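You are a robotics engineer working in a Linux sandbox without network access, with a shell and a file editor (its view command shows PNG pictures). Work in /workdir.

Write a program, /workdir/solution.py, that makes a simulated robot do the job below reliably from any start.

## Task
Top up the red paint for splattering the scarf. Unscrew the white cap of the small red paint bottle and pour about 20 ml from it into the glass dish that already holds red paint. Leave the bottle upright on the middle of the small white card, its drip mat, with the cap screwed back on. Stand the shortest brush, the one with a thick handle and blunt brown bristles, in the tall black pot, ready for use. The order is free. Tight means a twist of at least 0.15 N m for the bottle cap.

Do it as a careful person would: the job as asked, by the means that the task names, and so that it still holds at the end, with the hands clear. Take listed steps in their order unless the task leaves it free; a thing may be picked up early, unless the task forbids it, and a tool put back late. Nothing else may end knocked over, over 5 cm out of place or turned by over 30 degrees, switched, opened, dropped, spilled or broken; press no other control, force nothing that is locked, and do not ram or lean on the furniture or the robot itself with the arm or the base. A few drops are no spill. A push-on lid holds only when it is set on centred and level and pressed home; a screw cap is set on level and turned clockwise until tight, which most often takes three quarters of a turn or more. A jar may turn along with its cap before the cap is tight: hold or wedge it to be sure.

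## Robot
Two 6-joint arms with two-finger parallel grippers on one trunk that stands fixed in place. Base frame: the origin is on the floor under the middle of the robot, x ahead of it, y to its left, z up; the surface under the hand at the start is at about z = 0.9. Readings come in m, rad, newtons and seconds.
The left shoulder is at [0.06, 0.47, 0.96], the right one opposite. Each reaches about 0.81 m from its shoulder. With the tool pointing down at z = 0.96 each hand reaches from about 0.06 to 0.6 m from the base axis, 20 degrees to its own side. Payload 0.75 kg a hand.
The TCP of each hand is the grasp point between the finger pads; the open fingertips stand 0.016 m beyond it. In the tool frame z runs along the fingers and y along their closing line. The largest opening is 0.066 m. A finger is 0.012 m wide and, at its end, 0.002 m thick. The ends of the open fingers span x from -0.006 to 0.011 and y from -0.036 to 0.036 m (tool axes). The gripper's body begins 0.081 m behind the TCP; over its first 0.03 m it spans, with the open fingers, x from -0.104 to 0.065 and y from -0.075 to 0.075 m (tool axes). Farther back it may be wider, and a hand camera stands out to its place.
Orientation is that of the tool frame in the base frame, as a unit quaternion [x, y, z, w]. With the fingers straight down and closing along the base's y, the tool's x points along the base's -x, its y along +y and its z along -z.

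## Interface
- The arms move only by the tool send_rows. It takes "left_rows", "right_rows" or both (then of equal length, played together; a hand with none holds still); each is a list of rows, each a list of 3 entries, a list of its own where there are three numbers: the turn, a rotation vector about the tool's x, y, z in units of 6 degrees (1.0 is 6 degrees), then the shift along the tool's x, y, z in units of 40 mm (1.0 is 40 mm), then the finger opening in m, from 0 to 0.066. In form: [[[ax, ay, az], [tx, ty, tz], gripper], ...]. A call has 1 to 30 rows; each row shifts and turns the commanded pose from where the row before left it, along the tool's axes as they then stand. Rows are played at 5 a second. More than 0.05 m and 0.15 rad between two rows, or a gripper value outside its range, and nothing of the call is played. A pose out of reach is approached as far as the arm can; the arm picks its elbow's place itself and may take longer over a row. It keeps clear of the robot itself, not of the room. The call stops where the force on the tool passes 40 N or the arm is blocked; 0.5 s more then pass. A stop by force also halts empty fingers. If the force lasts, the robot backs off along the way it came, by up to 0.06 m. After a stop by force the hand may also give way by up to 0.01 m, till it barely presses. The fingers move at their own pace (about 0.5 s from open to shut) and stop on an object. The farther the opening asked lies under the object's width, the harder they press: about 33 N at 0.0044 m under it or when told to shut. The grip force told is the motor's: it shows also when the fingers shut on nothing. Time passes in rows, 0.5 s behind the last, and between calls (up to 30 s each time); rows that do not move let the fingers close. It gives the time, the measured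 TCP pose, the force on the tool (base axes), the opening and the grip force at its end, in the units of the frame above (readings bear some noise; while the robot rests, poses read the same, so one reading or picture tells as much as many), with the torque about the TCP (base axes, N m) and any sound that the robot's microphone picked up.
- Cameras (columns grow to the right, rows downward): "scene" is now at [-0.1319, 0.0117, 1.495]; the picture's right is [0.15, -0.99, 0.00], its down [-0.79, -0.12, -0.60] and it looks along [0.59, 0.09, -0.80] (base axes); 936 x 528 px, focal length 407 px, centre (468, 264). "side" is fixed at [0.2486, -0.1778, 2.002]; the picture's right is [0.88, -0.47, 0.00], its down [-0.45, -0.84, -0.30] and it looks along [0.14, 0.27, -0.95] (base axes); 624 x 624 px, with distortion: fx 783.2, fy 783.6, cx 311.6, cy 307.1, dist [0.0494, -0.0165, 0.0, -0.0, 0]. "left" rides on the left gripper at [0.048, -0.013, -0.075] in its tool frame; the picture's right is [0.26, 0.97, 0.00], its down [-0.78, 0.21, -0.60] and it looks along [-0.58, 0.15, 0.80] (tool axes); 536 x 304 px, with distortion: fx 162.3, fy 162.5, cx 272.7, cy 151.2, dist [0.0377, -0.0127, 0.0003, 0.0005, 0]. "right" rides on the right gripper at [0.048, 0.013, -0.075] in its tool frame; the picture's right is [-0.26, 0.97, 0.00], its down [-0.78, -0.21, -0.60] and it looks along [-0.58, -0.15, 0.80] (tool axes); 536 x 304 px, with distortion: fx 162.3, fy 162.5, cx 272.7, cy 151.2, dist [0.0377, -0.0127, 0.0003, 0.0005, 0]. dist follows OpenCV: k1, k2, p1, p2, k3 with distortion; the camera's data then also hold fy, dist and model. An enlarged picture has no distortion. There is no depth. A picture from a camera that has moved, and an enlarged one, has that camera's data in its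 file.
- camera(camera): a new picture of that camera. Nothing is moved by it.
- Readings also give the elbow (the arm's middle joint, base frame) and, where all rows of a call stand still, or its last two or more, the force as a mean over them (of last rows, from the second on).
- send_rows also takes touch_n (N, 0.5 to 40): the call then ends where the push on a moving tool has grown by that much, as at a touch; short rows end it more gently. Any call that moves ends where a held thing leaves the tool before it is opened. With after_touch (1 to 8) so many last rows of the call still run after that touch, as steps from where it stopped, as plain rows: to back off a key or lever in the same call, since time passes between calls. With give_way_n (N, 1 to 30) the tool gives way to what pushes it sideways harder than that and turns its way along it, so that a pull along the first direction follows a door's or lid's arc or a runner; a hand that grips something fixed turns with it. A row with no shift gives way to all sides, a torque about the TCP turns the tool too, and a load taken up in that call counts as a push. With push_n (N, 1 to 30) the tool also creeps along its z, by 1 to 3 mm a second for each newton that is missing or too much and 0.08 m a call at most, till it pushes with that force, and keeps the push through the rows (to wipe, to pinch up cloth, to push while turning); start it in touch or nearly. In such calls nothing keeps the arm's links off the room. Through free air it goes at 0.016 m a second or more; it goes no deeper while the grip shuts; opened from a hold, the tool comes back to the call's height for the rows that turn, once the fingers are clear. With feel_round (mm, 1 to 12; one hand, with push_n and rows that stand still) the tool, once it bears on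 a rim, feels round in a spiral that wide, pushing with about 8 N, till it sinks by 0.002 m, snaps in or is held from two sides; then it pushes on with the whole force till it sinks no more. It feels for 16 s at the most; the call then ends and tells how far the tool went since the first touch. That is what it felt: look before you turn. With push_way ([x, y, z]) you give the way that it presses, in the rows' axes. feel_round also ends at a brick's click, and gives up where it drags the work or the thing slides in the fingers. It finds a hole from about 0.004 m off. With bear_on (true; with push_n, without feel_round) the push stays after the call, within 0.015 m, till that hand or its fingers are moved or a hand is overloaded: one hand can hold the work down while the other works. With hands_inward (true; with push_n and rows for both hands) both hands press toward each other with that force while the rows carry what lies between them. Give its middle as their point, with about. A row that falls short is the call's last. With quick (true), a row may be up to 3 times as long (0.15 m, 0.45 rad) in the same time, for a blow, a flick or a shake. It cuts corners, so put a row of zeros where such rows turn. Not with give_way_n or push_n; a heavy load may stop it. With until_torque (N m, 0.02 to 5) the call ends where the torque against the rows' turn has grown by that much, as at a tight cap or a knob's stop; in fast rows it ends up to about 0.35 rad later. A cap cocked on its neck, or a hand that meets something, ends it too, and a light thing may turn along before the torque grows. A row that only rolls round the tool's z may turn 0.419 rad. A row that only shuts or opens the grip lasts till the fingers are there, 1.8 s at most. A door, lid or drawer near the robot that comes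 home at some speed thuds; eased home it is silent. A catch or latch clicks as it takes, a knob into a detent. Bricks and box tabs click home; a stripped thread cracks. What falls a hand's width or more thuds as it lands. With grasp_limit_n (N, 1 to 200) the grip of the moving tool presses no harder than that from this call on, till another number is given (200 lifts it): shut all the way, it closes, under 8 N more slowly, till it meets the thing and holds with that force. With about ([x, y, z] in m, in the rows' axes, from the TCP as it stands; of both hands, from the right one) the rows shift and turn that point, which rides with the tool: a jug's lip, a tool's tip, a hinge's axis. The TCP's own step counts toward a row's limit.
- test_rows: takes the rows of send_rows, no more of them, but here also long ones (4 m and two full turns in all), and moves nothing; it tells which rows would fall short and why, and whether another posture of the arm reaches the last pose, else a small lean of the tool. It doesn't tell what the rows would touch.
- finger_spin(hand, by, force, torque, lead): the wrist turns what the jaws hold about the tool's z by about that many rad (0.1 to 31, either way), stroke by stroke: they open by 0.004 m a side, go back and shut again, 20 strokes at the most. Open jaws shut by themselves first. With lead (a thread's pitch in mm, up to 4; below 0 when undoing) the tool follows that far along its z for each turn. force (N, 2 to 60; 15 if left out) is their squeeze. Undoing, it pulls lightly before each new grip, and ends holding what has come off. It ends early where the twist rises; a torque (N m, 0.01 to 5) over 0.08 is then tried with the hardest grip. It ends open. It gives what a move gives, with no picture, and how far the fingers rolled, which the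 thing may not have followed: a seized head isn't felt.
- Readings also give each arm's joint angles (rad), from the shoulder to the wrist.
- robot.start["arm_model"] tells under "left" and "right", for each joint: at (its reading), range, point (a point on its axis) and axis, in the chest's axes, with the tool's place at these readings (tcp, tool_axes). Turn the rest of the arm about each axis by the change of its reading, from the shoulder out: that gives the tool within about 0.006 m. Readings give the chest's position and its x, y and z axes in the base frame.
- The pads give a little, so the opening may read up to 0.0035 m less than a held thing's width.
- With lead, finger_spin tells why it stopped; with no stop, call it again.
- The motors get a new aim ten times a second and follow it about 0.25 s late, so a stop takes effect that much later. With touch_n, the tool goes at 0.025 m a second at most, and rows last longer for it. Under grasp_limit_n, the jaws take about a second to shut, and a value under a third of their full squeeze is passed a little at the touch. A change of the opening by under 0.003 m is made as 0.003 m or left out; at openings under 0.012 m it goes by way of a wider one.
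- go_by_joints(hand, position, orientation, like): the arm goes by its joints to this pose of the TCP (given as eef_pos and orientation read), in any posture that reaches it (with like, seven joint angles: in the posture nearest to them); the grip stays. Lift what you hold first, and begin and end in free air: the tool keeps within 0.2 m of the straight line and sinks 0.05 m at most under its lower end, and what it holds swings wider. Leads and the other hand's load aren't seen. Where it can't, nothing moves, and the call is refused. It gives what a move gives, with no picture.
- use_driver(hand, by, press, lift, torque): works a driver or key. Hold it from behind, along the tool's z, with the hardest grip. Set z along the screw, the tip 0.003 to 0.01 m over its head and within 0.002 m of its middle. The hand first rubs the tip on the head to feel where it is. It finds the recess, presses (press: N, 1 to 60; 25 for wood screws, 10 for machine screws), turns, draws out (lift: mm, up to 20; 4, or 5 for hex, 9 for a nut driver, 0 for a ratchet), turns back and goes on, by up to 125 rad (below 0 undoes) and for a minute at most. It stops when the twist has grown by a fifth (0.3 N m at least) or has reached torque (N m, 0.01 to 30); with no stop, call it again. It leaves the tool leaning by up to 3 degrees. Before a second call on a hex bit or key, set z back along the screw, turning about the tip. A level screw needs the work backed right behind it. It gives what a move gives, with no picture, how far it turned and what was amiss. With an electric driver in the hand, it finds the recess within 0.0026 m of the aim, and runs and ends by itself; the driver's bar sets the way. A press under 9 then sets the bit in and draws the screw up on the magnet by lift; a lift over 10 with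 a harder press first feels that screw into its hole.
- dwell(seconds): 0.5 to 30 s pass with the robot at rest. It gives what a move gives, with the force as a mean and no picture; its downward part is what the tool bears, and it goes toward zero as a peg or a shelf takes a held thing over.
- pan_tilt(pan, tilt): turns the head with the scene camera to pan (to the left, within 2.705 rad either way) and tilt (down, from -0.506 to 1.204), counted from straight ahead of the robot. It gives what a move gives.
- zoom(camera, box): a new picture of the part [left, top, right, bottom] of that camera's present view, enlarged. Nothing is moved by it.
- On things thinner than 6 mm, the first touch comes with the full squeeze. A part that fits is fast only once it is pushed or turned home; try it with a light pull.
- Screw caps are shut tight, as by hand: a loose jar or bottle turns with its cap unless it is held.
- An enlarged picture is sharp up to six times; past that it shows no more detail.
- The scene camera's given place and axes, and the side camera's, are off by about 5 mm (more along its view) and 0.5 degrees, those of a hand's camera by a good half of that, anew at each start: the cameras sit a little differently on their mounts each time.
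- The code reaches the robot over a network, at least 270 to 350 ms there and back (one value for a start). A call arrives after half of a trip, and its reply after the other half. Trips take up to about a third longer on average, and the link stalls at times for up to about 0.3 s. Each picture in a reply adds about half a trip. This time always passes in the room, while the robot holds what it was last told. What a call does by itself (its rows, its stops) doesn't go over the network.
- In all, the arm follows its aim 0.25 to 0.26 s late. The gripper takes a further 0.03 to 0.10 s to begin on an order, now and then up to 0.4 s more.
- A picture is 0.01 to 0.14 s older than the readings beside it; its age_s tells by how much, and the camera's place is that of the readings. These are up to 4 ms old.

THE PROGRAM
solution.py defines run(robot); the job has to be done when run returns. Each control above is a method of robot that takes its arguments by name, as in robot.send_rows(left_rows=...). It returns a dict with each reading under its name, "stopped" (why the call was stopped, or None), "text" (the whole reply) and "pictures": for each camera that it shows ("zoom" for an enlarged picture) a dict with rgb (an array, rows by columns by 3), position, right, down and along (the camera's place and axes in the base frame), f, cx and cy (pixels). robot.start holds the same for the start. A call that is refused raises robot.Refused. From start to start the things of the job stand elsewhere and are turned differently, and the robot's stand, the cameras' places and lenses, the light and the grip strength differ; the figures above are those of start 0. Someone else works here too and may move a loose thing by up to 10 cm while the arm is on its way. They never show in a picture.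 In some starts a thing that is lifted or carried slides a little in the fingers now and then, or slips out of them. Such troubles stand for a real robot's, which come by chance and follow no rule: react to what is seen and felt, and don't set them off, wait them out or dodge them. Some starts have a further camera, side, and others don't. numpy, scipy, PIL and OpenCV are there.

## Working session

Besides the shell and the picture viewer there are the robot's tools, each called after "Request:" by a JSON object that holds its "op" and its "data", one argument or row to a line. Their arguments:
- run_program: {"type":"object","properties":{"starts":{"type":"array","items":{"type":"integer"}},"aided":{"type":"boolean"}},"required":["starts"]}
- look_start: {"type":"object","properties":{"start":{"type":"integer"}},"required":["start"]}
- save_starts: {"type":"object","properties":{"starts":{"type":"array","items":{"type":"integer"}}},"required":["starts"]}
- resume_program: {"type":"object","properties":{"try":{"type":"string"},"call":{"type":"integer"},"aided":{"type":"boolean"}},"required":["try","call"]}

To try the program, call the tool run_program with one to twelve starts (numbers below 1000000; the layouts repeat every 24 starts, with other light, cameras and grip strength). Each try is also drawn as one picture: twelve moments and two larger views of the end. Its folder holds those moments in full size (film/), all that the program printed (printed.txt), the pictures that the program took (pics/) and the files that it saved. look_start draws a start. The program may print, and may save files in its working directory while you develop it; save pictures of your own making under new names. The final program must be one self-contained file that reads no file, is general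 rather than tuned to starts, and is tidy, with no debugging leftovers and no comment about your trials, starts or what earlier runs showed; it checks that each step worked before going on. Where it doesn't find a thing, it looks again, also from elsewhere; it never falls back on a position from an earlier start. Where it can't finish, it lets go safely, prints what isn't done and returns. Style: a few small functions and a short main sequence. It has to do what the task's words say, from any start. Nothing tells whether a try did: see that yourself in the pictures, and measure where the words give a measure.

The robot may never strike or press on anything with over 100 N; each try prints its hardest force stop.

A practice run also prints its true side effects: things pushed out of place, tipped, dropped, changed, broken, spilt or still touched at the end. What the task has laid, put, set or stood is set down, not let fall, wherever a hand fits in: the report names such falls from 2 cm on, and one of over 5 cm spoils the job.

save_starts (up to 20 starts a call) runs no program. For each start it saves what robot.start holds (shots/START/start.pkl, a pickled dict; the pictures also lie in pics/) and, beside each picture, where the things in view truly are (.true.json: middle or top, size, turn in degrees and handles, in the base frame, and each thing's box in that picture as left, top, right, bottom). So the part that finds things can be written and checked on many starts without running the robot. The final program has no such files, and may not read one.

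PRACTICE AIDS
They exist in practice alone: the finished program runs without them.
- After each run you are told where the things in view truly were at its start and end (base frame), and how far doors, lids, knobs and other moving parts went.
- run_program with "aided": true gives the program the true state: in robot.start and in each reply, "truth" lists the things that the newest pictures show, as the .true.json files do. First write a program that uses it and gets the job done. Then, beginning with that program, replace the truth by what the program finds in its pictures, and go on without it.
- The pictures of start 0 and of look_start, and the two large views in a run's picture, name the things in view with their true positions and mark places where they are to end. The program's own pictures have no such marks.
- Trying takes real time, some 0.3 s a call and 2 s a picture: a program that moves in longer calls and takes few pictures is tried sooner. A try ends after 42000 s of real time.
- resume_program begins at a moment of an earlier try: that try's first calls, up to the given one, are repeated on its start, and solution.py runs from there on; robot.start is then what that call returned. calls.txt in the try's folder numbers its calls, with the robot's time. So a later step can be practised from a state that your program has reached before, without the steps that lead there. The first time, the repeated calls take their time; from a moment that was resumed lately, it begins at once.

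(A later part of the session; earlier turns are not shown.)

```bash
cd /workdir; grep -v "^\[[0-9]*\] line" runs/023_start2/printed.txt | cut -c1-210 | head -130
```

```text
== s0_prepare call 0 t None
[6] search card 0.8214 [0.431 0.007]
[9] search table edge 0.918 [ 0.244 -0.45 ]
[10] search pot 0.6779 [ 0.46  -0.156]
[11] search dish 0.8183 [0.449 0.127]
[12] search bottle 0.7671 [ 0.511 -0.003]
[13] search brush 0.8911 [0.313 0.017]
[67] search card 0.9994 [0.429 0.005]
[70] search table edge 0.9055 [ 0.241 -0.442]
[71] search pot 0.7643 [ 0.412 -0.119]
[72] search dish 0.8887 [0.447 0.123]
[73] search bottle 0.7305 [ 0.507 -0.006]
[74] search brush 0.9418 [0.311 0.017]
[74] calibrated 0.809 [0.2335 57.64 0.1828 0.2895]
TROUBLE prepare the calibration does not agree with the pictures
[78] search card 0.9991 [0.429 0.005]
[81] search table edge 0.9122 [ 0.241 -0.442]
[82] search pot 0.7686 [ 0.412 -0.119]
[83] search dish 0.8629 [0.447 0.123]
[84] search bottle 0.7331 [ 0.507 -0.006]
[85] search brush 0.9418 [0.311 0.017]
[141] search card 0.999 [0.428 0.004]
[144] search table edge 0.9074 [ 0.239 -0.438]
[145] search pot 0.7898 [ 0.411 -0.12 ]
[146] search dish 0.8801 [0.446 0.123]
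[147] search bottle 0.7614 [ 0.505 -0.006]
[148] search brush 0.92 [0.31  0.016]
[148] calibrated 0.8442 [0.06069 0.02744 0.03401 0.1602]
== s1_stand_brush call 148 t 334.1
[150] search card 0.999 [0.428 0.004]
[153] search table edge 0.9016 [ 0.239 -0.442]
[154] search pot 0.7791 [ 0.411 -0.12 ]
[155] search dish 0.8571 [0.446 0.123]
[156] search bottle 0.7715 [ 0.505 -0.006]
[157] search brush 0.92 [0.31  0.016]
[157] brush plans 0.01446 0.02619
[162] look brush [-0.4  0.7  0.  -0.  -0.  -8.6] 0.8271
[169] look brush [ 0.9  0.2  0.   0.  -0.   2.2] 0.8421
[175] grasp brush left 0.0117 33
[181] held [  1.6  -0.1   0.1   0.1 -50.1  -3.4] 0.8779
[185] held [-0.7  0.2 -0.  -0.2 22.3 -0.2] 0.8634
[203] search card 0.9999 [0.428 0.004]
[206] search table edge 0.8996 [ 0.239 -0.442]
[207] search pot 0.7797 [ 0.411 -0.12 ]
[208] search dish 0.9025 [0.446 0.123]
[209] search bottle 0.7638 [ 0.505 -0.006]
[210] search brush 0.8603 [0.309 0.049]
[210] brush plans 0.02679 0
[216] look brush [-0.5 -0.1 -0.  -0.  -0.  -8.8] 0.7902
[224] look brush [-0.5 -0.2 -0.  -0.  -0.  -1.5] 0.8099
[233] grasp brush right 0.0135 33.7
[238] held [-0.8  0.6  1.4  0.  12.2  1.7] 0.8548
[243] held [-6.3  0.5  2.6  0.  -7.3  1.5] 0.8172
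[245] search pot 0.793 [ 0.411 -0.12 ]
[266] search pot 0.7313 [ 0.411 -0.12 ]
[267] in pot [  7.8  15.3  30.3  51.9  80.7 107.3]
== s2_hold_bottle call 267 t 537.6
[269] search card 0.9998 [0.428 0.004]
[272] search table edge 0.9045 [ 0.239 -0.446]
[273] search pot 0.7276 [ 0.411 -0.12 ]
[274] search dish 0.8786 [0.446 0.123]
[275] search bottle 0.7565 [ 0.505 -0.006]
[280] look bottle [ 2.1 -1.8  0.  -0.   0.  -0. ] 0.8409
[289] look bottle [-0.248  0.494  0.    -0.     0.     0.   ] 0.6977
[298] grasp bottle left 0.0282 19.9
[303] held [  0.6  -0.2  -2.6   5.  -20.7  -7. ] 0.9375
[307] held [ 0.1  0.5  0.8  2.4 20.1 -3.1] 0.8978
[328] look bottle [-0.793  0.914 -0.    -0.    -0.    -0.   ] 0.6977
[333] look bottle [-0.071  0.055  0.    -0.     0.    -0.   ] 0.7831
[342] grasp bottle left 0.0288 33
== s3_open_bottle call 342 t 660.1
[347] look bottle [-1.2 -1.   0.   0.  -0.  -0. ] 0.9625
[352] look bottle [-0.288 -0.043  0.    -0.     0.    -0.   ] 0.9342
[361] grasp bottle right 0.0291 33.1
[371] pull 0.2766 9.102
[380] pair [0.657 0.8867] [ 1.7  0.3 34.9] [-0.002  0.014  1.   ] [-0.026 -0.033  0.999] 0.9046
== s4_keep_hold call 380 t 729.5
== s5_hold_cap_aside call 380 t 729.5
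== s6_pour call 384 t 740.8
[389] held [ 8.1  1.2  3.6 -0.  85.2 -0.8] 0.6393
[391] search dish 0.832 [0.446 0.123]
[391] pour plan 0.01207 0.03348 [ 0. 30.]
[394] level 0.8837 [[17.1 6.641] [26.3 7.007]]
[395] level 0.8605 [[17.1 6.646] [26.3 7.098]]
[395] poured -0.01074
[398] held [  -6.4   -0.6   -4.7    0.3 -104.5   -0.4] 0.6842
[401] tilt 76 [-2.2 -0.3  0.5  2.4  0.8 -5.5] [[0.398 0.102 0.964] -163 77]
[403] level 0.8837 [[17 6.632] [26.3 6.942]]
[403] poured -0.1499
[406] held [-0.3  0.2  0.2  0.1 -5.4 -1.1] 0.7417
[409] tilt 80 [ 1.1 -0.2 -0.3 -2.4 -0.2 -3.4] [[0.395 0.102 0.964] -162 81]
[411] level 0.8837 [[17.1 6.795] [26.3 6.93]]
[411] poured 0.09783
[414] held [-0.3 -0.2 -0.4  0.1 -3.3 -2.2] 0.7521
[417] tilt 84 [-0.9  1.2  1.3 -1.1  2.7 -1.5] [[0.397 0.103 0.965] -173 85]
[419] level 0.8837 [[19 6.466] [26.3 6.793]]
[419] poured 5.919
[422] held [-0.1 -0.2 -0.3  0.1 -2.4 -2.5] 0.75
[425] tilt 88 [ 0.5 -1.6 -2.2  1.5  0.3 -2.5] [[0.396 0.102 0.972] 144 89]
[427] level 0.8605 [[21.5 7.499] [26.3 6.875]]
[427] poured 13.73
[430] held [-0.2 -0.1 -0.7  0.1 -5.2 -2.1] 0.7273
[433] tilt 89.96 [ 0.4 -1.7 -1.3  7.9  2.5 -3.1] [[0.397 0.102 0.972] 94 91]
[435] level 0.8837 [[23 8.541] [25.7 7.007]]
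[435] poured 18.37
[438] held [-0.1 -0.1 -0.2  0.1 -2.6 -3. ] 0.719
[441] tilt 90.56 [ 0.1 -1.3 -0.1  3.1 -5.1  4.2] [[0.397 0.102 0.971] 89 91]
[443] level 0.8837 [[24.2 9.796]]
[443] poured 21.86
== s7_bring_bottle_back call 443 t 865.4
[448] held [-0.3 -0.1 -0.4  0.1 -1.6 -2.8] 0.7045
== s8_close_bottle call 454 t 879.5
[457] held [ 0.1 -0.7 -1.1  0.7  1.1  0. ] 0.9474
[472] pair [0.7156 0.8742] [-1.1 -1.1 34.1] [0.017 0.006 1.   ] [-0.001 -0.009  1.   ] 0.8998
[481] pair [0.6509 0.8456] [-0.5  0.  26.2] [0.008 0.005 1.   ] [-0.006 -0.007  1.   ] 0.8998
[489] pair [0.5916 0.8425] [-0.3  0.1  3.7] [0.029 0.004 1.   ] [-0.016 -0.008  1.   ] 0.8994
[490] tighten 2.999 0.04836 None
[491] tighten 5.283 0.08656 None
[495] send_rows STOPPED: stopped in row 16 (right hand): the torque grew by the amount asked; the commanded pose is now the measured one
[495] tighten 6.775 -0.2513 stopped in row 16 (right hand): the torque grew by the amount asked; the commanded pose is now the measured one
[496] send_rows STOPPED: stopped in row 3 (right hand): the torque grew by the amount asked; the commanded pose is now the measured one
[496] tighten 6.883 -0.3183 stopped in row 3 (right hand): the torque grew by the amount asked; the commanded pose is now the measured one
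[497] send_rows STOPPED: stopped in row 4 (right hand): the torque grew by the amount asked; the commanded pose is now the measured one
[497] tighten 6.983 -0.3329 stopped in row 4 (right hand): the torque grew by the amount asked; the commanded pose is now the measured one
[498] send_rows STOPPED: stopped in row 3 (right hand): the torque grew by the amount asked; the commanded pose is now the measured one
[498] tighten 7.083 -0.3406 stopped in row 3 (right hand): the torque grew by the amount asked; the commanded pose is now the measured one
[499] send_rows STOPPED: stopped in row 4 (right hand): the torque grew by the amount asked; the commanded pose is now the measured one
[499] tighten 7.19 -0.3011 stopped in row 4 (right hand): the torque grew by the amount asked; the commanded pose is now the measured one
[500] send_rows STOPPED: stopped in row 4 (right hand): the torque grew by the amount asked; the commanded pose is now the measured one
[500] tighten 7.296 -0.3523 stopped in row 4 (right hand): the torque grew by the amount asked; the commanded pose is now the measured one
```

View /workdir/runs/023_start2/film.png

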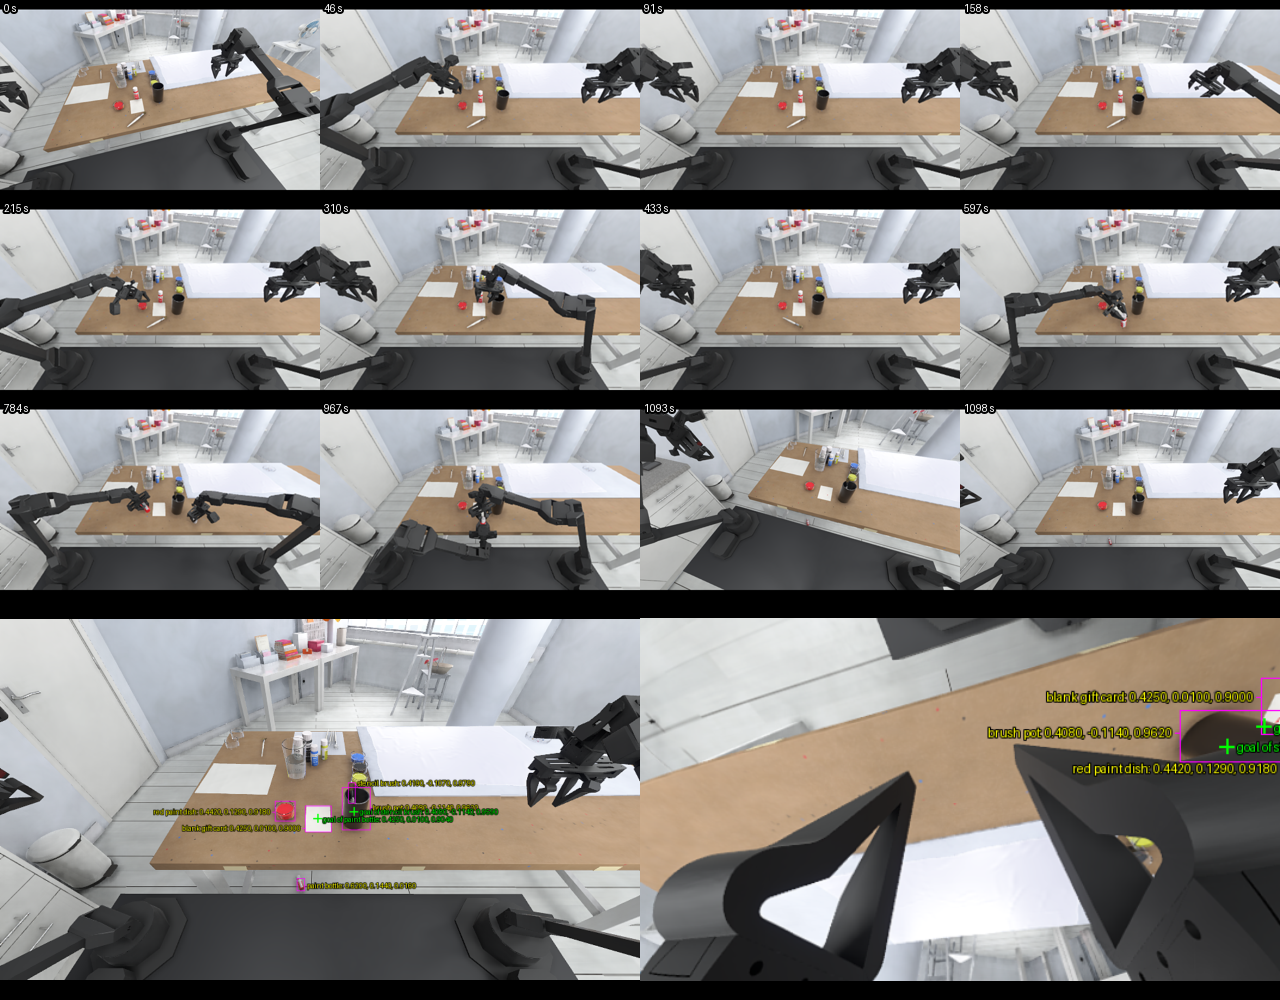

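```bash
cd /workdir; wc -l src/*.py dev/*.py; cat src/a_geometry.py src/b_vision.py
```

```text
   123 src/a_geometry.py
   191 src/b_vision.py
    77 src/c_things.py
   156 src/d_arm.py
   313 src/e_cell.py
   109 src/f_moves.py
   147 src/g_brush.py
    83 src/h_bottle.py
   149 src/i_cap.py
   114 src/j_pour.py
    27 src/k_main.py
     8 dev/build.py
     3 dev/core.py
    43 dev/core_old.py
    22 dev/e1.py
    17 dev/e2.py
    32 dev/e3.py
    34 dev/e4.py
    35 dev/e5.py
    36 dev/e6.py
    15 dev/e7.py
    15 dev/e8.py
    57 dev/efit.py
    60 dev/hooks.py
    53 dev/lib0.py
     7 dev/m1.py
    13 dev/mont.py
    21 dev/off.py
     8 dev/pm.py
    15 dev/t1.py
    17 dev/t10.py
    20 dev/t11.py
    32 dev/t12.py
    17 dev/t13.py
    16 dev/t14.py
    11 dev/t15.py
    17 dev/t2.py
    12 dev/t3.py
     6 dev/t4.py
     9 dev/t5.py
     8 dev/t6.py
     6 dev/t7.py
    12 dev/t8.py
    16 dev/t9.py
  2182 total
from contextlib import closing
from copy import copy

import cv2
import numpy as np
from scipy.spatial.distance import cdist
from scipy.spatial.transform import Rotation

# ---------------------------------------------------------------- geometry

MM = 0.001
DEG = np.pi / 180
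TABLE = 0.9
UP = np.array([0.0, 0.0, 1.0])


def unit(v):
    return v / np.linalg.norm(v, axis=-1, keepdims=True)


def shift(x=0.0, y=0.0, z=0.0):
    T = np.eye(4)
    T[:3, 3] = x, y, z
    return T


def turn(axis, angle):
    """Rotation about the x (0), y (1) or z (2) axis as a 4 x 4 pose."""
    T, i, j = np.eye(4), (axis + 1) % 3, (axis + 2) % 3
    T[i, i] = T[j, j] = np.cos(angle)
    T[j, i] = np.sin(angle)
    T[i, j] = -T[j, i]
    return T


def motion(v):
    """Pose from a shift and a rotation vector."""
    T = shift(*v[:3])
    T[:3, :3] = cv2.Rodrigues(np.asarray(v[3:6], float))[0]
    return T


def twist(T):
    """Shift and rotation vector of a pose."""
    return np.r_[T[:3, 3], Rotation.from_matrix(T[:3, :3]).as_rotvec()]


def inv(T):
    out = np.eye(4)
    out[:3, :3] = T[:3, :3].T
    out[:3, 3] = -T[:3, 3] @ T[:3, :3]
    return out


def apply(T, points):
    return points @ T[:3, :3].T + T[:3, 3]


def angle_between(a, b):
    return np.arccos(np.clip(unit(a) @ unit(b), -1, 1))


def apart(A, B):
    """The distance between two poses, seen from above."""
    return np.linalg.norm(A[:2, 3] - B[:2, 3])


def between(A, B, step, turn_step):
    """Poses on the straight way from A (left out) to B."""
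    v = twist(inv(A) @ B)
    n = int(max(1, np.ceil(np.linalg.norm(v[:3]) / step), np.ceil(np.linalg.norm(v[3:]) / turn_step)))
    return [A @ motion(v * (i + 1) / n) for i in range(n)]


# ---------------------------------------------------------------- kinematics

SIGN = {"left": -1, "right": 1}
UPPER_ARM, FOREARM, HAND, ELBOW_OFFSET = 0.3059, 0.3, 0.1998, 0.1966
JOINT_LOW = np.array([-3.054, -1.815, 0.035, -3.054, -1.833, -3.054])
JOINT_HIGH = np.array([3.054, 1.222, 3.106, 3.054, 2.199, 3.054])
LINK_TO_TOOL = turn(1, np.pi / 2)


def shoulder(hand):
    return np.array([0.06, -0.47 * SIGN[hand], 0.96])


def tool_pose(point, heading, pitch, roll=0.0):
    """TCP at the point, the fingers pointing along the heading and down by the pitch."""
    return shift(*point) @ turn(2, heading) @ turn(1, pitch) @ turn(0, roll) @ LINK_TO_TOOL


def bearing(hand, point):
    d = point[:2] - shoulder(hand)[:2]
    return np.arctan2(d[1], d[0])


def links(hand, q):
    """Elbow and wrist points and the tool's pose for six joint angles."""
    s = SIGN[hand]
    base = shift(*shoulder(hand)) @ turn(2, s * q[0])
    elbow = base @ turn(1, q[1] + ELBOW_OFFSET) @ shift(z=UPPER_ARM)
    wrist = elbow @ turn(1, q[2] - ELBOW_OFFSET - np.pi / 2) @ shift(FOREARM)
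    tool = wrist @ turn(0, s * q[3]) @ turn(1, q[4]) @ turn(0, s * q[5]) @ shift(HAND) @ LINK_TO_TOOL
    return elbow[:3, 3], wrist[:3, 3], tool


def postures(hand, T):
    """The joint angles, elbow up, that put the tool at T."""
    w = T[:3, 3] - HAND * T[:3, 2] - shoulder(hand)
    d = np.linalg.norm(w)
    if not 0.1 < d < UPPER_ARM + FOREARM:
        return []
    yaw, lean = np.arctan2(w[1], w[0]), np.arctan2(np.hypot(w[0], w[1]), w[2])
    upper = lean - np.arccos((UPPER_ARM**2 + d * d - FOREARM**2) / (2 * UPPER_ARM * d)) - ELBOW_OFFSET
    fore = lean + np.arccos((FOREARM**2 + d * d - UPPER_ARM**2) / (2 * FOREARM * d))
    W = (turn(2, yaw) @ turn(1, fore - np.pi / 2)).T @ T @ LINK_TO_TOOL.T
    s, bend = SIGN[hand], np.arccos(np.clip(W[0, 0], -1, 1))
    found = [np.array([s * yaw, upper, fore - upper, s * np.arctan2(f * W[1, 0], -f * W[2, 0]), f * bend,
                       s * np.arctan2(f * W[0, 1], f * W[0, 2])]) for f in (1, -1)]
    return [q for q in found if (q > JOINT_LOW).all() and (q < JOINT_HIGH).all()]


# ---------------------------------------------------------------- pictures

class View:
    """A picture without distortion, with the pose that its camera was read to have."""

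    def __init__(self, picture):
        rgb, self.f = picture["rgb"], picture["f"]
        self.centre = np.array([picture["cx"], picture["cy"]]) - 0.5
        if "dist" in picture:
            lens = np.array([[self.f, 0, self.centre[0]], [0, picture["fy"], self.centre[1]], [0, 0, 1]])
            self.f, self.centre = 2 * self.f, 2 * self.centre
            ideal = np.array([[self.f, 0, self.centre[0]], [0, self.f, self.centre[1]], [0, 0, 1]])
            size = 2 * rgb.shape[1], 2 * rgb.shape[0]
            maps = cv2.initUndistortRectifyMap(lens, picture["dist"], None, ideal, size, cv2.CV_32FC1)
            rgb = cv2.remap(rgb, *maps, cv2.INTER_CUBIC, borderMode=cv2.BORDER_REPLICATE)
        self.rgb = rgb
        self.size = np.array(rgb.shape[1::-1])
        self.lab = cv2.GaussianBlur(cv2.cvtColor(rgb, cv2.COLOR_RGB2LAB).astype(np.float32), (0, 0), 1.1)
        u, _, v = np.linalg.svd(np.stack([picture["right"], picture["down"], picture["along"]], 1))
        self.read = shift(*picture["position"])
        self.read[:3, :3] = u @ v
        self.pose = self.read
        self.blockers = np.zeros((0, 4))

    def pixels(self, points):
        """Where points given in the camera's frame show."""
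        return self.centre + self.f * points[..., :2] / np.maximum(points[..., 2:], 1e-3)

    def project(self, points):
        return self.pixels(apply(inv(self.pose), points))

    def inside(self, pixels, border=4):
        return ((pixels > border) & (pixels < self.size - 1 - border)).all(-1)

    def hidden(self, points):
        """Which points, given in the camera's frame, lie behind one of the blocking balls."""
        centres, radii = self.blockers[:, :3], self.blockers[:, 3]
        along = unit(points) @ centres.T
        near = (centres ** 2).sum(1) - along ** 2 < radii ** 2
        return (near & (along > 0) & (along < np.linalg.norm(points, axis=1)[:, None])).any(1)


def sample(image, pixels):
    """The image's values at an array of pixels of any shape."""
    flat = pixels.reshape(-1, 2).astype(np.float32)
    padded = np.resize(flat, (-(-len(flat) // 1024), 1024, 2))
    values = cv2.remap(image, padded, None, cv2.INTER_LINEAR, borderMode=cv2.BORDER_REPLICATE)
    return values.reshape(-1, *image.shape[2:])[:len(flat)].reshape(*pixels.shape[:-1], *image.shape[2:])


# ---------------------------------------------------------------- outlines and their fit to edges

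def segment(a, b, gap):
    """Points along an edge, each with the edge's direction."""
    a, b = np.array(a, float), np.array(b, float)
    t = np.linspace(0.05, 0.95, max(3, int(np.linalg.norm(b - a) / gap)))[:, None]
    return np.hstack([a + (b - a) * t, np.tile(unit(b - a), (len(t), 1))])


def polygon(corners, gap):
    edges = np.vstack([segment(a, b, gap) for a, b in zip(corners, np.roll(corners, 1, 0))])
    return lambda eye: edges


def revolved(walls, rings, gap):
    """Outline of a body of revolution about z, in mm.

    A wall is (r0, z0, r1, z1). A ring is (r, z, face): its near half always shows, and its far half
    from above where face is 1 or from below where it is -1.
    """
    def outline(eye):
        eye, parts = eye / MM, []
        towards, distance = np.arctan2(eye[1], eye[0]), max(np.hypot(eye[0], eye[1]), 1e-6)
        for r0, z0, r1, z1 in walls:
            grazing = (r0 + (r1 - r0) / (z1 - z0) * (eye[2] - z0)) / distance
            if abs(grazing) < 0.95:
                for a in towards + np.arccos(grazing) * np.array([1, -1]):
                    c, s = np.cos(a), np.sin(a)
                    parts.append(segment([r0 * c, r0 * s, z0], [r1 * c, r1 * s, z1], gap))
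        for r, z, face in rings:
            a = np.arange(0, 2 * np.pi, gap / r)
            a = a[(distance * np.cos(a - towards) > r) | (face * (eye[2] - z) > 0)]
            parts.append(np.stack([r * np.cos(a), r * np.sin(a), z + 0 * a, -np.sin(a), np.cos(a), 0 * a], 1))
        return np.vstack(parts) * [MM, MM, MM, 1, 1, 1]
    return outline


def placed(outline, T):
    """The outline of a thing that is fixed at T in another frame."""
    def moved(eye):
        edges = outline(apply(inv(T), eye))
        return np.hstack([apply(T, edges[:, :3]), edges[:, 3:] @ T[:3, :3].T])
    return moved


def expected_edges(view, outline, T):
    """The visible outline of a thing at T in the camera's frame: its points, their pixels and normals."""
    edges = outline(inv(T)[:3, 3])
    points = apply(T, edges[:, :3])
    pixels = view.pixels(points)
    along = view.pixels(points + 1e-4 * edges[:, 3:] @ T[:3, :3].T) - pixels + 1e-12
    keep = (points[:, 2] > 0.02) & view.inside(pixels) & ~view.hidden(points)
    return edges[keep, :3], pixels[keep], unit(along[keep])[:, ::-1] * [1, -1]


def best_overlay(view, pixels, normals, reach, roll):
    """The pixels shifted by up to reach and turned by up to roll so that they lie on the most edges."""
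    gradient = np.dstack([cv2.Sobel(view.lab, -1, 1, 0), cv2.Sobel(view.lab, -1, 0, 1)]) / 8
    steps = np.arange(-int(reach / 2), int(reach / 2) + 1) * 2
    moves = np.stack(np.meshgrid(steps, steps), -1).reshape(-1, 1, 2)
    few = slice(None, None, 1 + len(pixels) // 120)
    middle, best = pixels.mean(0), (-1, pixels)
    turns = int(roll * np.linalg.norm(pixels - middle, axis=1).max() / 4)
    for angle in np.linspace(-roll, roll, 2 * turns + 1) if turns else [0]:
        turned = (pixels - middle) @ turn(2, angle)[:2, :2].T + middle
        at = np.clip(np.round(turned[few] + moves).astype(int), 0, view.size - 1)
        g = gradient[at[..., 1], at[..., 0]]
        across = np.linalg.norm(g[..., :3] * normals[few, :1] + g[..., 3:] * normals[few, 1:], axis=-1)
        score = (across / (across + 4)).mean(1)
        if score.max() > best[0]:
            best = score.max(), turned + moves[score.argmax()]
    return best[1]


def nearest_edges(view, pixels, normals, reach):
    """The marked edge near each pixel along its normal, and whether there is one."""
    steps = np.arange(-reach - 1, reach + 1.01, 0.5)
    line = sample(view.lab, pixels[:, None] + steps[:, None] * normals[:, None])
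    g, steps = np.linalg.norm(line[:, 2:] - line[:, :-2], axis=-1), steps[2:-2]
    a, b, c = g[:, :-2], g[:, 1:-1], g[:, 2:]
    merit = ((b >= a) & (b >= c) & (b > 1.5)) * np.sqrt(b) * np.exp(-(steps / reach) ** 2)
    pick = np.arange(len(g)), merit.argmax(1)
    a, b, c = a[pick], b[pick], c[pick]
    offset = steps[pick[1]] + np.clip(0.25 * (a - c) / np.minimum(a - 2 * b + c, -1e-6), -0.25, 0.25)
    return pixels + offset[:, None] * normals, merit[pick] > 0


def solve(matches, x, spread, noise):
    """Robust least squares: a match is (view, place, points, pixels, normals), x has a prior around zero."""
    def misses(x):
        return np.concatenate([[0]] + [((view.pixels(apply(place(x), points)) - pixels) * normals).sum(1)
                                       for view, place, points, pixels, normals in matches if len(points)])
    r = misses(x)
    J = np.stack([(misses(x + 1e-3 * s) - r) / 1e-3 for s in np.diag(spread)], 1) / noise
    r, z, dz = r / noise, x / spread, np.zeros(len(x))
    for _ in range(8):
        weighted = J.T / (1 + (r + J @ dz) ** 2) / 4
        dz = -np.linalg.solve(weighted @ J + np.eye(len(x)), weighted @ r + z)
    return x + dz * spread


def overlay_matches(sightings, x, reach, roll=0.0):
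    """Matches that pull the sightings of one view, as a whole, to where they fit the picture best."""
    view = sightings[0][0]
    found = [expected_edges(view, outline, place(x)) for _, outline, place in sightings]
    pixels, normals = (np.vstack([f[k] for f in found]) for k in (1, 2))
    if len(pixels) < 10:
        return []
    moved = np.split(best_overlay(view, pixels, normals, reach, roll), np.cumsum([len(f[0]) for f in found]))
    return [(view, s[2], f[0], m, f[2]) for s, f, m in zip(sightings, found, moved)]


def edge_matches(sightings, x, reach):
    """For each (view, outline, place(x)) the match of its outline with the picture's edges within reach."""
    matches = []
    for view, outline, place in sightings:
        points, pixels, normals = expected_edges(view, outline, place(x))
        edges, ok = nearest_edges(view, pixels, normals, reach) if len(points) else (pixels, slice(0))
        matches.append((view, place, points[ok], edges[ok], normals[ok]))
    return matches


def refine(sightings, x, spread, reaches=(10, 6, 4, 2.5, 2)):
    """Fit x so that the sightings lie on the pictures' edges."""
    for reach in reaches:
        x = solve(edge_matches(sightings, x, reach), x, spread, reach / 4)
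    return x


def support(sightings, x):
    """The share of the expected outline that lies on edges."""
    hits = [np.zeros(0, bool)]
    for view, outline, place in sightings:
        _, pixels, normals = expected_edges(view, outline, place(x))
        if len(pixels):
            edges, ok = nearest_edges(view, pixels, normals, 3)
            hits.append(ok & (np.linalg.norm(edges - pixels, axis=1) < 1.5))
    hits = np.concatenate(hits)
    return hits.sum() / max(len(hits), 30)
```

```bash
cd /workdir; cat src/c_things.py src/d_arm.py
```

```text
# ---------------------------------------------------------------- the things and how they are recognised

def grid(xs, ys, zs):
    """All combinations of the coordinates, given in mm."""
    return np.stack(np.meshgrid(xs, ys, zs), -1).reshape(-1, 3) * MM


def circle(radius, z, n=12):
    a = np.arange(n) * 2 * np.pi / n
    return np.stack([radius * np.cos(a), radius * np.sin(a), z + 0 * a], 1) * MM


BRUSH_AXIS = shift(z=7 * MM) @ turn(1, np.pi / 2)
OUTLINES = {
    "card": polygon(grid([63.5, -63.5], [44.45, -44.45], 0.7)[[0, 1, 3, 2]], 5 * MM),
    "table edge": lambda eye: np.vstack([segment([0, -0.3, z], [0, 0.3, z], 5 * MM) for z in (0, -0.036)]),
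    "pot": revolved([(37.9, 20, 39.8, 120)], [(39.9, 124.1, 1)], 6),
    "dish": revolved([], [(34.2, 35.5, 1)], 5),
    "bottle": revolved([(17.2, 5, 17.2, 65), (15.4, 79, 15.4, 96)],
                       [(15.3, 76.9, 0), (15.1, 98.1, 1), (17, 65.6, 0), (16.1, 1, 0)], 4),
    "brush": placed(revolved([(3.7, -72, 7, -8), (7, -3, 6.3, 20), (6.3, 22, 6.8, 50), (7.2, 54, 7.8, 72)],
                             [(7.5, 73, 1), (3, -73.5, -1), (6.3, 20, 0), (7, 52, 0)], 2.5), BRUSH_AXIS),
}
PROBES = {
    "card": [("white", True, grid([-55, -20, 20, 55], [-36, 0, 36], 0)),
             ("white", False, np.vstack([grid([-40, 0, 40], [-54, 54], 0), grid([-74, 74], [-34, 34], 0)]))],
    "table edge": [("bare", True, grid([-12, 5, 25], [-300, -150, 0, 150, 300], 0)),
                   ("bare", False, grid([-4, -25], [-300, -150, 0, 150, 300], -36))],
    "pot": [("dark", True, grid(0, [-30, -10, 10, 30], [10, 50, 90])), ("dark", True, circle(28, 124)),
            ("dark", False, np.vstack([grid(0, [-52, 52], [20, 70, 120]), grid([-54], [-15, 15], 0)]))],
    "dish": [("red", True, circle(23, 20)), ("red", True, circle(8, 20, 4)), ("red", False, circle(44, 20))],
    "bottle": [("red", True, grid(-12, [-11, 0, 11], [8, 20, 32, 66])), ("white", True, grid(0, [-9, 0, 9], [86, 98])),
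               ("red", False, grid(0, [-24, 24], [10, 25, 40]))],
    "brush": [("white", True, grid([-69, -60, -40, -20, 0, 15, 35, 46], 0, 9)), ("white", False, grid([-60, -30, 0, 30], -14, 9)),
              ("white", False, grid([-60, -30, 0, 30], 14, 9)), ("white", False, grid([-82, 60, 70], 0, 9))],
}
YAWS = {"table edge": np.arange(-15, 16) * DEG, "card": np.arange(-90, 90, 6) * DEG, "brush": np.arange(-180, 180, 5) * DEG}
WORK_AREA = grid(np.arange(180, 760, 4), np.arange(-450, 450, 4), TABLE / MM)


def colour_maps(view):
    """How red, white, dark or like the bare table each pixel is."""
    light = np.log(cv2.GaussianBlur(view.rgb, (0, 0), 0.8).astype(np.float32) + 6)
    pixels = view.project(WORK_AREA[::7])
    tone = light - np.median(sample(light, pixels[view.inside(pixels)]), 0)
    r, g, b = np.moveaxis(tone, 2, 0)

    def ramp(value, low, high):
        return np.clip((value - low) / (high - low), 0, 1)
    red = ramp(r - g, 0.3, 0.7)
    return {"red": red, "white": ramp(b, 0.25, 0.5) * ramp(g, 0.05, 0.25), "dark": ramp(-r, 0.5, 0.8) * (1 - red),
            "bare": ramp(-abs(r - b), -0.25, -0.12) * ramp(-abs(g), -0.45, -0.25)}


def candidates(view, maps, name, count=3):
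    """The likeliest poses of a thing by the colours on and around it, with their scores."""
    def rate(places, yaw):
        score = 1 - 0.02 * abs(places[:, 1])
        for colour, wanted, points in PROBES[name]:
            seen = sample(maps[colour], view.project(places[:, None] + apply(turn(2, yaw), points))).mean(1)
            score = score * (seen if wanted else 1 - 0.8 * seen)
        return score
    yaws, (colour, _, points) = YAWS.get(name, np.zeros(1)), PROBES[name][0]
    places = WORK_AREA[view.inside(view.project(WORK_AREA))]
    if len(yaws) > 1:
        places = places[sample(maps[colour], view.project(places + [0, 0, points[0, 2]])) > 0.3]
    if not len(places):
        return []
    scores = np.array([rate(places, yaw) for yaw in yaws])
    found = []
    for _ in range(count):
        k, i = np.unravel_index(scores.argmax(), scores.shape)
        found.append((shift(*places[i]) @ turn(2, yaws[k]), scores[k, i]))
        scores[np.ix_(np.cos(yaws - yaws[k]) > -0.5, np.linalg.norm(places - places[i], axis=1) < 0.05)] = 0
    return found


# ---------------------------------------------------------------- the arms

OPEN = 0.066
NOTHING = np.zeros((0, 4))
FRICTION = np.array([0.0025, 0.015, 0.008, 0.003, 0.0035, 0.003])


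class Trouble(Exception):
    """A step did not work out."""


def balls(points, radius):
    return np.c_[points, np.full(len(points), radius * MM)]


def carry(T, spheres):
    return np.c_[apply(T, spheres[:, :3]), spheres[:, 3]]


def finger_balls():
    """One finger, on the +y side of a shut gripper, as balls in the tool's frame."""
    parts = []
    for z in (13.5, 10.5, 7, 3, -1.5, -7, -13, -20, -29, -39, -51, -64):
        low, high, inner, radius = (np.interp(-z, [-16, 42, 58], v)
                                    for v in ([-3, -24, -29], [11, 29, 29], [0, 4, 5], [2, 12, 13]))
        parts.append(balls(grid(np.linspace(low + radius, high - radius, 4), inner + radius, z), radius))
    return np.vstack(parts)


FINGER = finger_balls()
GRIPPER_BODY = np.vstack([
    balls(grid([-7, 7], np.linspace(-63, 63, 9), -90), 17),
    balls(grid([-98, -74], [-12, 12], [-107, -125]), 16),
    balls(grid([-50, -30], 0, -124), 20),
    balls(grid([30, 53], [-13, 13], -87), 15),
    balls(grid(0, 0, [-135, -165, -200]), 38)])


def hand_balls(opening):
    finger = FINGER + [0, opening / 2, 0, 0]
    return np.vstack([finger, finger * [1, -1, 1, 1], GRIPPER_BODY])


class Arm:
    """One arm. Its joints q are as read; its poses are true ones, as far as its error is known."""

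    def __init__(self, robot, hand):
        self.robot, self.hand, self.twin = robot, hand, None
        self.error = np.zeros(15)
        self.grip, self.load = OPEN, NOTHING
        self.take_in(robot.start, np.delete(robot.start[hand + "_joint angles"], 2))

    def take_in(self, reply, aimed=None):
        """Take in a reply's readings. The lag is how far friction holds the joints behind their aim."""
        q = np.delete(reply[self.hand + "_joint angles"], 2)
        self.lag = np.clip((self.q + self.lag if aimed is None else aimed) - q, -FRICTION, FRICTION)
        self.q, self.opening = q, reply[self.hand + "_opening"]
        self.read = shift(*reply[self.hand + "_eef_pos"])
        self.read[:3, :3] = Rotation.from_quat(reply[self.hand + "_orientation"]).as_matrix()
        self.torque = -self.read[:3, 2] @ reply[self.hand + "_moment"]

    def note(self, reply, aimed=None):
        self.take_in(reply, aimed)
        self.twin.take_in(reply)
        return reply["stopped"]

    def wait(self, seconds=0.5):
        self.note(self.robot.dwell(seconds=seconds))

    def pose_at(self, q):
        return shift(*self.error[6:9]) @ links(self.hand, q + self.error[:6])[2]

    @property
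    def pose(self):
        return self.pose_at(self.q) @ inv(links(self.hand, self.q)[2]) @ self.read

    def camera_pose(self, q, read, error):
        """Where the hand's camera truly is, given its read pose, joint offsets, base shift and mount error."""
        true = shift(*error[6:9]) @ links(self.hand, q + error[:6])[2]
        return true @ inv(links(self.hand, q)[2]) @ read @ motion(error[9:])

    def postures(self, T):
        return [q - self.error[:6] for q in postures(self.hand, shift(*-self.error[6:9]) @ T)]

    def follow(self, poses, q=None):
        """Joint angles along the poses, without a jump, or None."""
        path = [self.q if q is None else q]
        for T in poses:
            near = [q for q in self.postures(T) if abs(q - path[-1]).max() < 0.6]
            if not near:
                return None
            path.append(near[0])
        return path[1:]

    def balls(self, q=None, opening=None, load=None):
        """The hand, its load and the forearm as balls (x, y, z, radius)."""
        elbow, wrist, T = links(self.hand, (self.q if q is None else q) + self.error[:6])
        hand = np.vstack([hand_balls(self.opening if opening is None else opening), self.load if load is None else load])
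        return np.vstack([carry(T, hand), balls(np.linspace(wrist, elbow, 7)[1:], 40)]) + np.r_[self.error[6:9], 0]

    def send(self, steps, aimed=None, **options):
        """Play steps (shift and rotation vector) as rows. Gives the reason if they were stopped."""
        rows = [[(v[3:] / (6 * DEG)).tolist(), (v[:3] / 0.04).tolist(), self.grip] for v in steps]
        return self.note(self.robot.send_rows(**{self.hand + "_rows": rows}, **options), aimed)

    def play(self, path, boost=1.0):
        """Go through the joint angles, a row each, aiming ahead of them by the joints' friction."""
        for first in range(0, len(path), 30):
            steps, q, lag = [], self.q, self.lag
            aim = links(self.hand, q + lag)[2]
            part = path[first:first + 30]
            for i, goal in enumerate(part):
                ahead = part[min(i + 2, len(part) - 1)] - q
                lag = lag + boost * np.clip(abs(ahead) / 0.002 - 0.5, 0, 1) * (FRICTION * np.sign(ahead) - lag)
                q, v = goal, twist(inv(aim) @ links(self.hand, goal + lag)[2])
                steps.append(v / max(1, np.linalg.norm(v[:3]) / 0.049, np.linalg.norm(v[3:]) / 0.149))
                aim = aim @ motion(steps[-1])
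            stopped = self.send(steps, q + lag)
            if stopped:
                raise Trouble(f"the {self.hand} arm was stopped ({stopped})")

    def trace(self, poses):
        path = self.follow(poses)
        if path is None:
            raise Trouble(f"the {self.hand} arm cannot follow its way")
        self.play(path)

    def line(self, goal, step=0.01, tolerance=0.005):
        """Move straight to a pose, close in on it, and take back the aim so that the joints do not creep on."""
        self.trace(between(self.pose, goal, step, 6 * step))
        for _ in range(6):
            miss = twist(inv(self.pose) @ goal)
            if np.linalg.norm(miss[:3]) < tolerance and np.linalg.norm(miss[3:]) < 8 * tolerance:
                break
            self.play(self.follow([goal]) or [], boost=0.7)
        self.send([twist(inv(links(self.hand, self.q + self.lag)[2]) @ links(self.hand, self.q)[2])], self.q)
        log("line", self.hand, (self.pose[:3, 3] - goal[:3, 3]) / MM)  #D

    def roll(self, end, pitch=0.0, rate=0.1, **options):
        """Roll the tool towards this reading of its last joint, along a thread, by one call's worth at most."""
        angle = np.clip(end - self.q[5], -30 * rate, 30 * rate)
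        count = min(30, int(abs(angle) / rate) + 1)
        step = np.array([0, 0, pitch / (2 * np.pi), 0, 0, 1]) * SIGN[self.hand] * angle / count
        return self.send([step] * count, **options)

    def set_grip(self, opening, force=200):
        self.grip = opening
        self.send(np.zeros((2, 6)), grasp_limit_n=force)
        if opening:
            self.load = NOTHING

    def check_hold(self, name, width):
        if abs(self.opening + 2 * MM - width) > 0.005:
            raise Trouble(f"the {name} is not in the {self.hand} hand")
```

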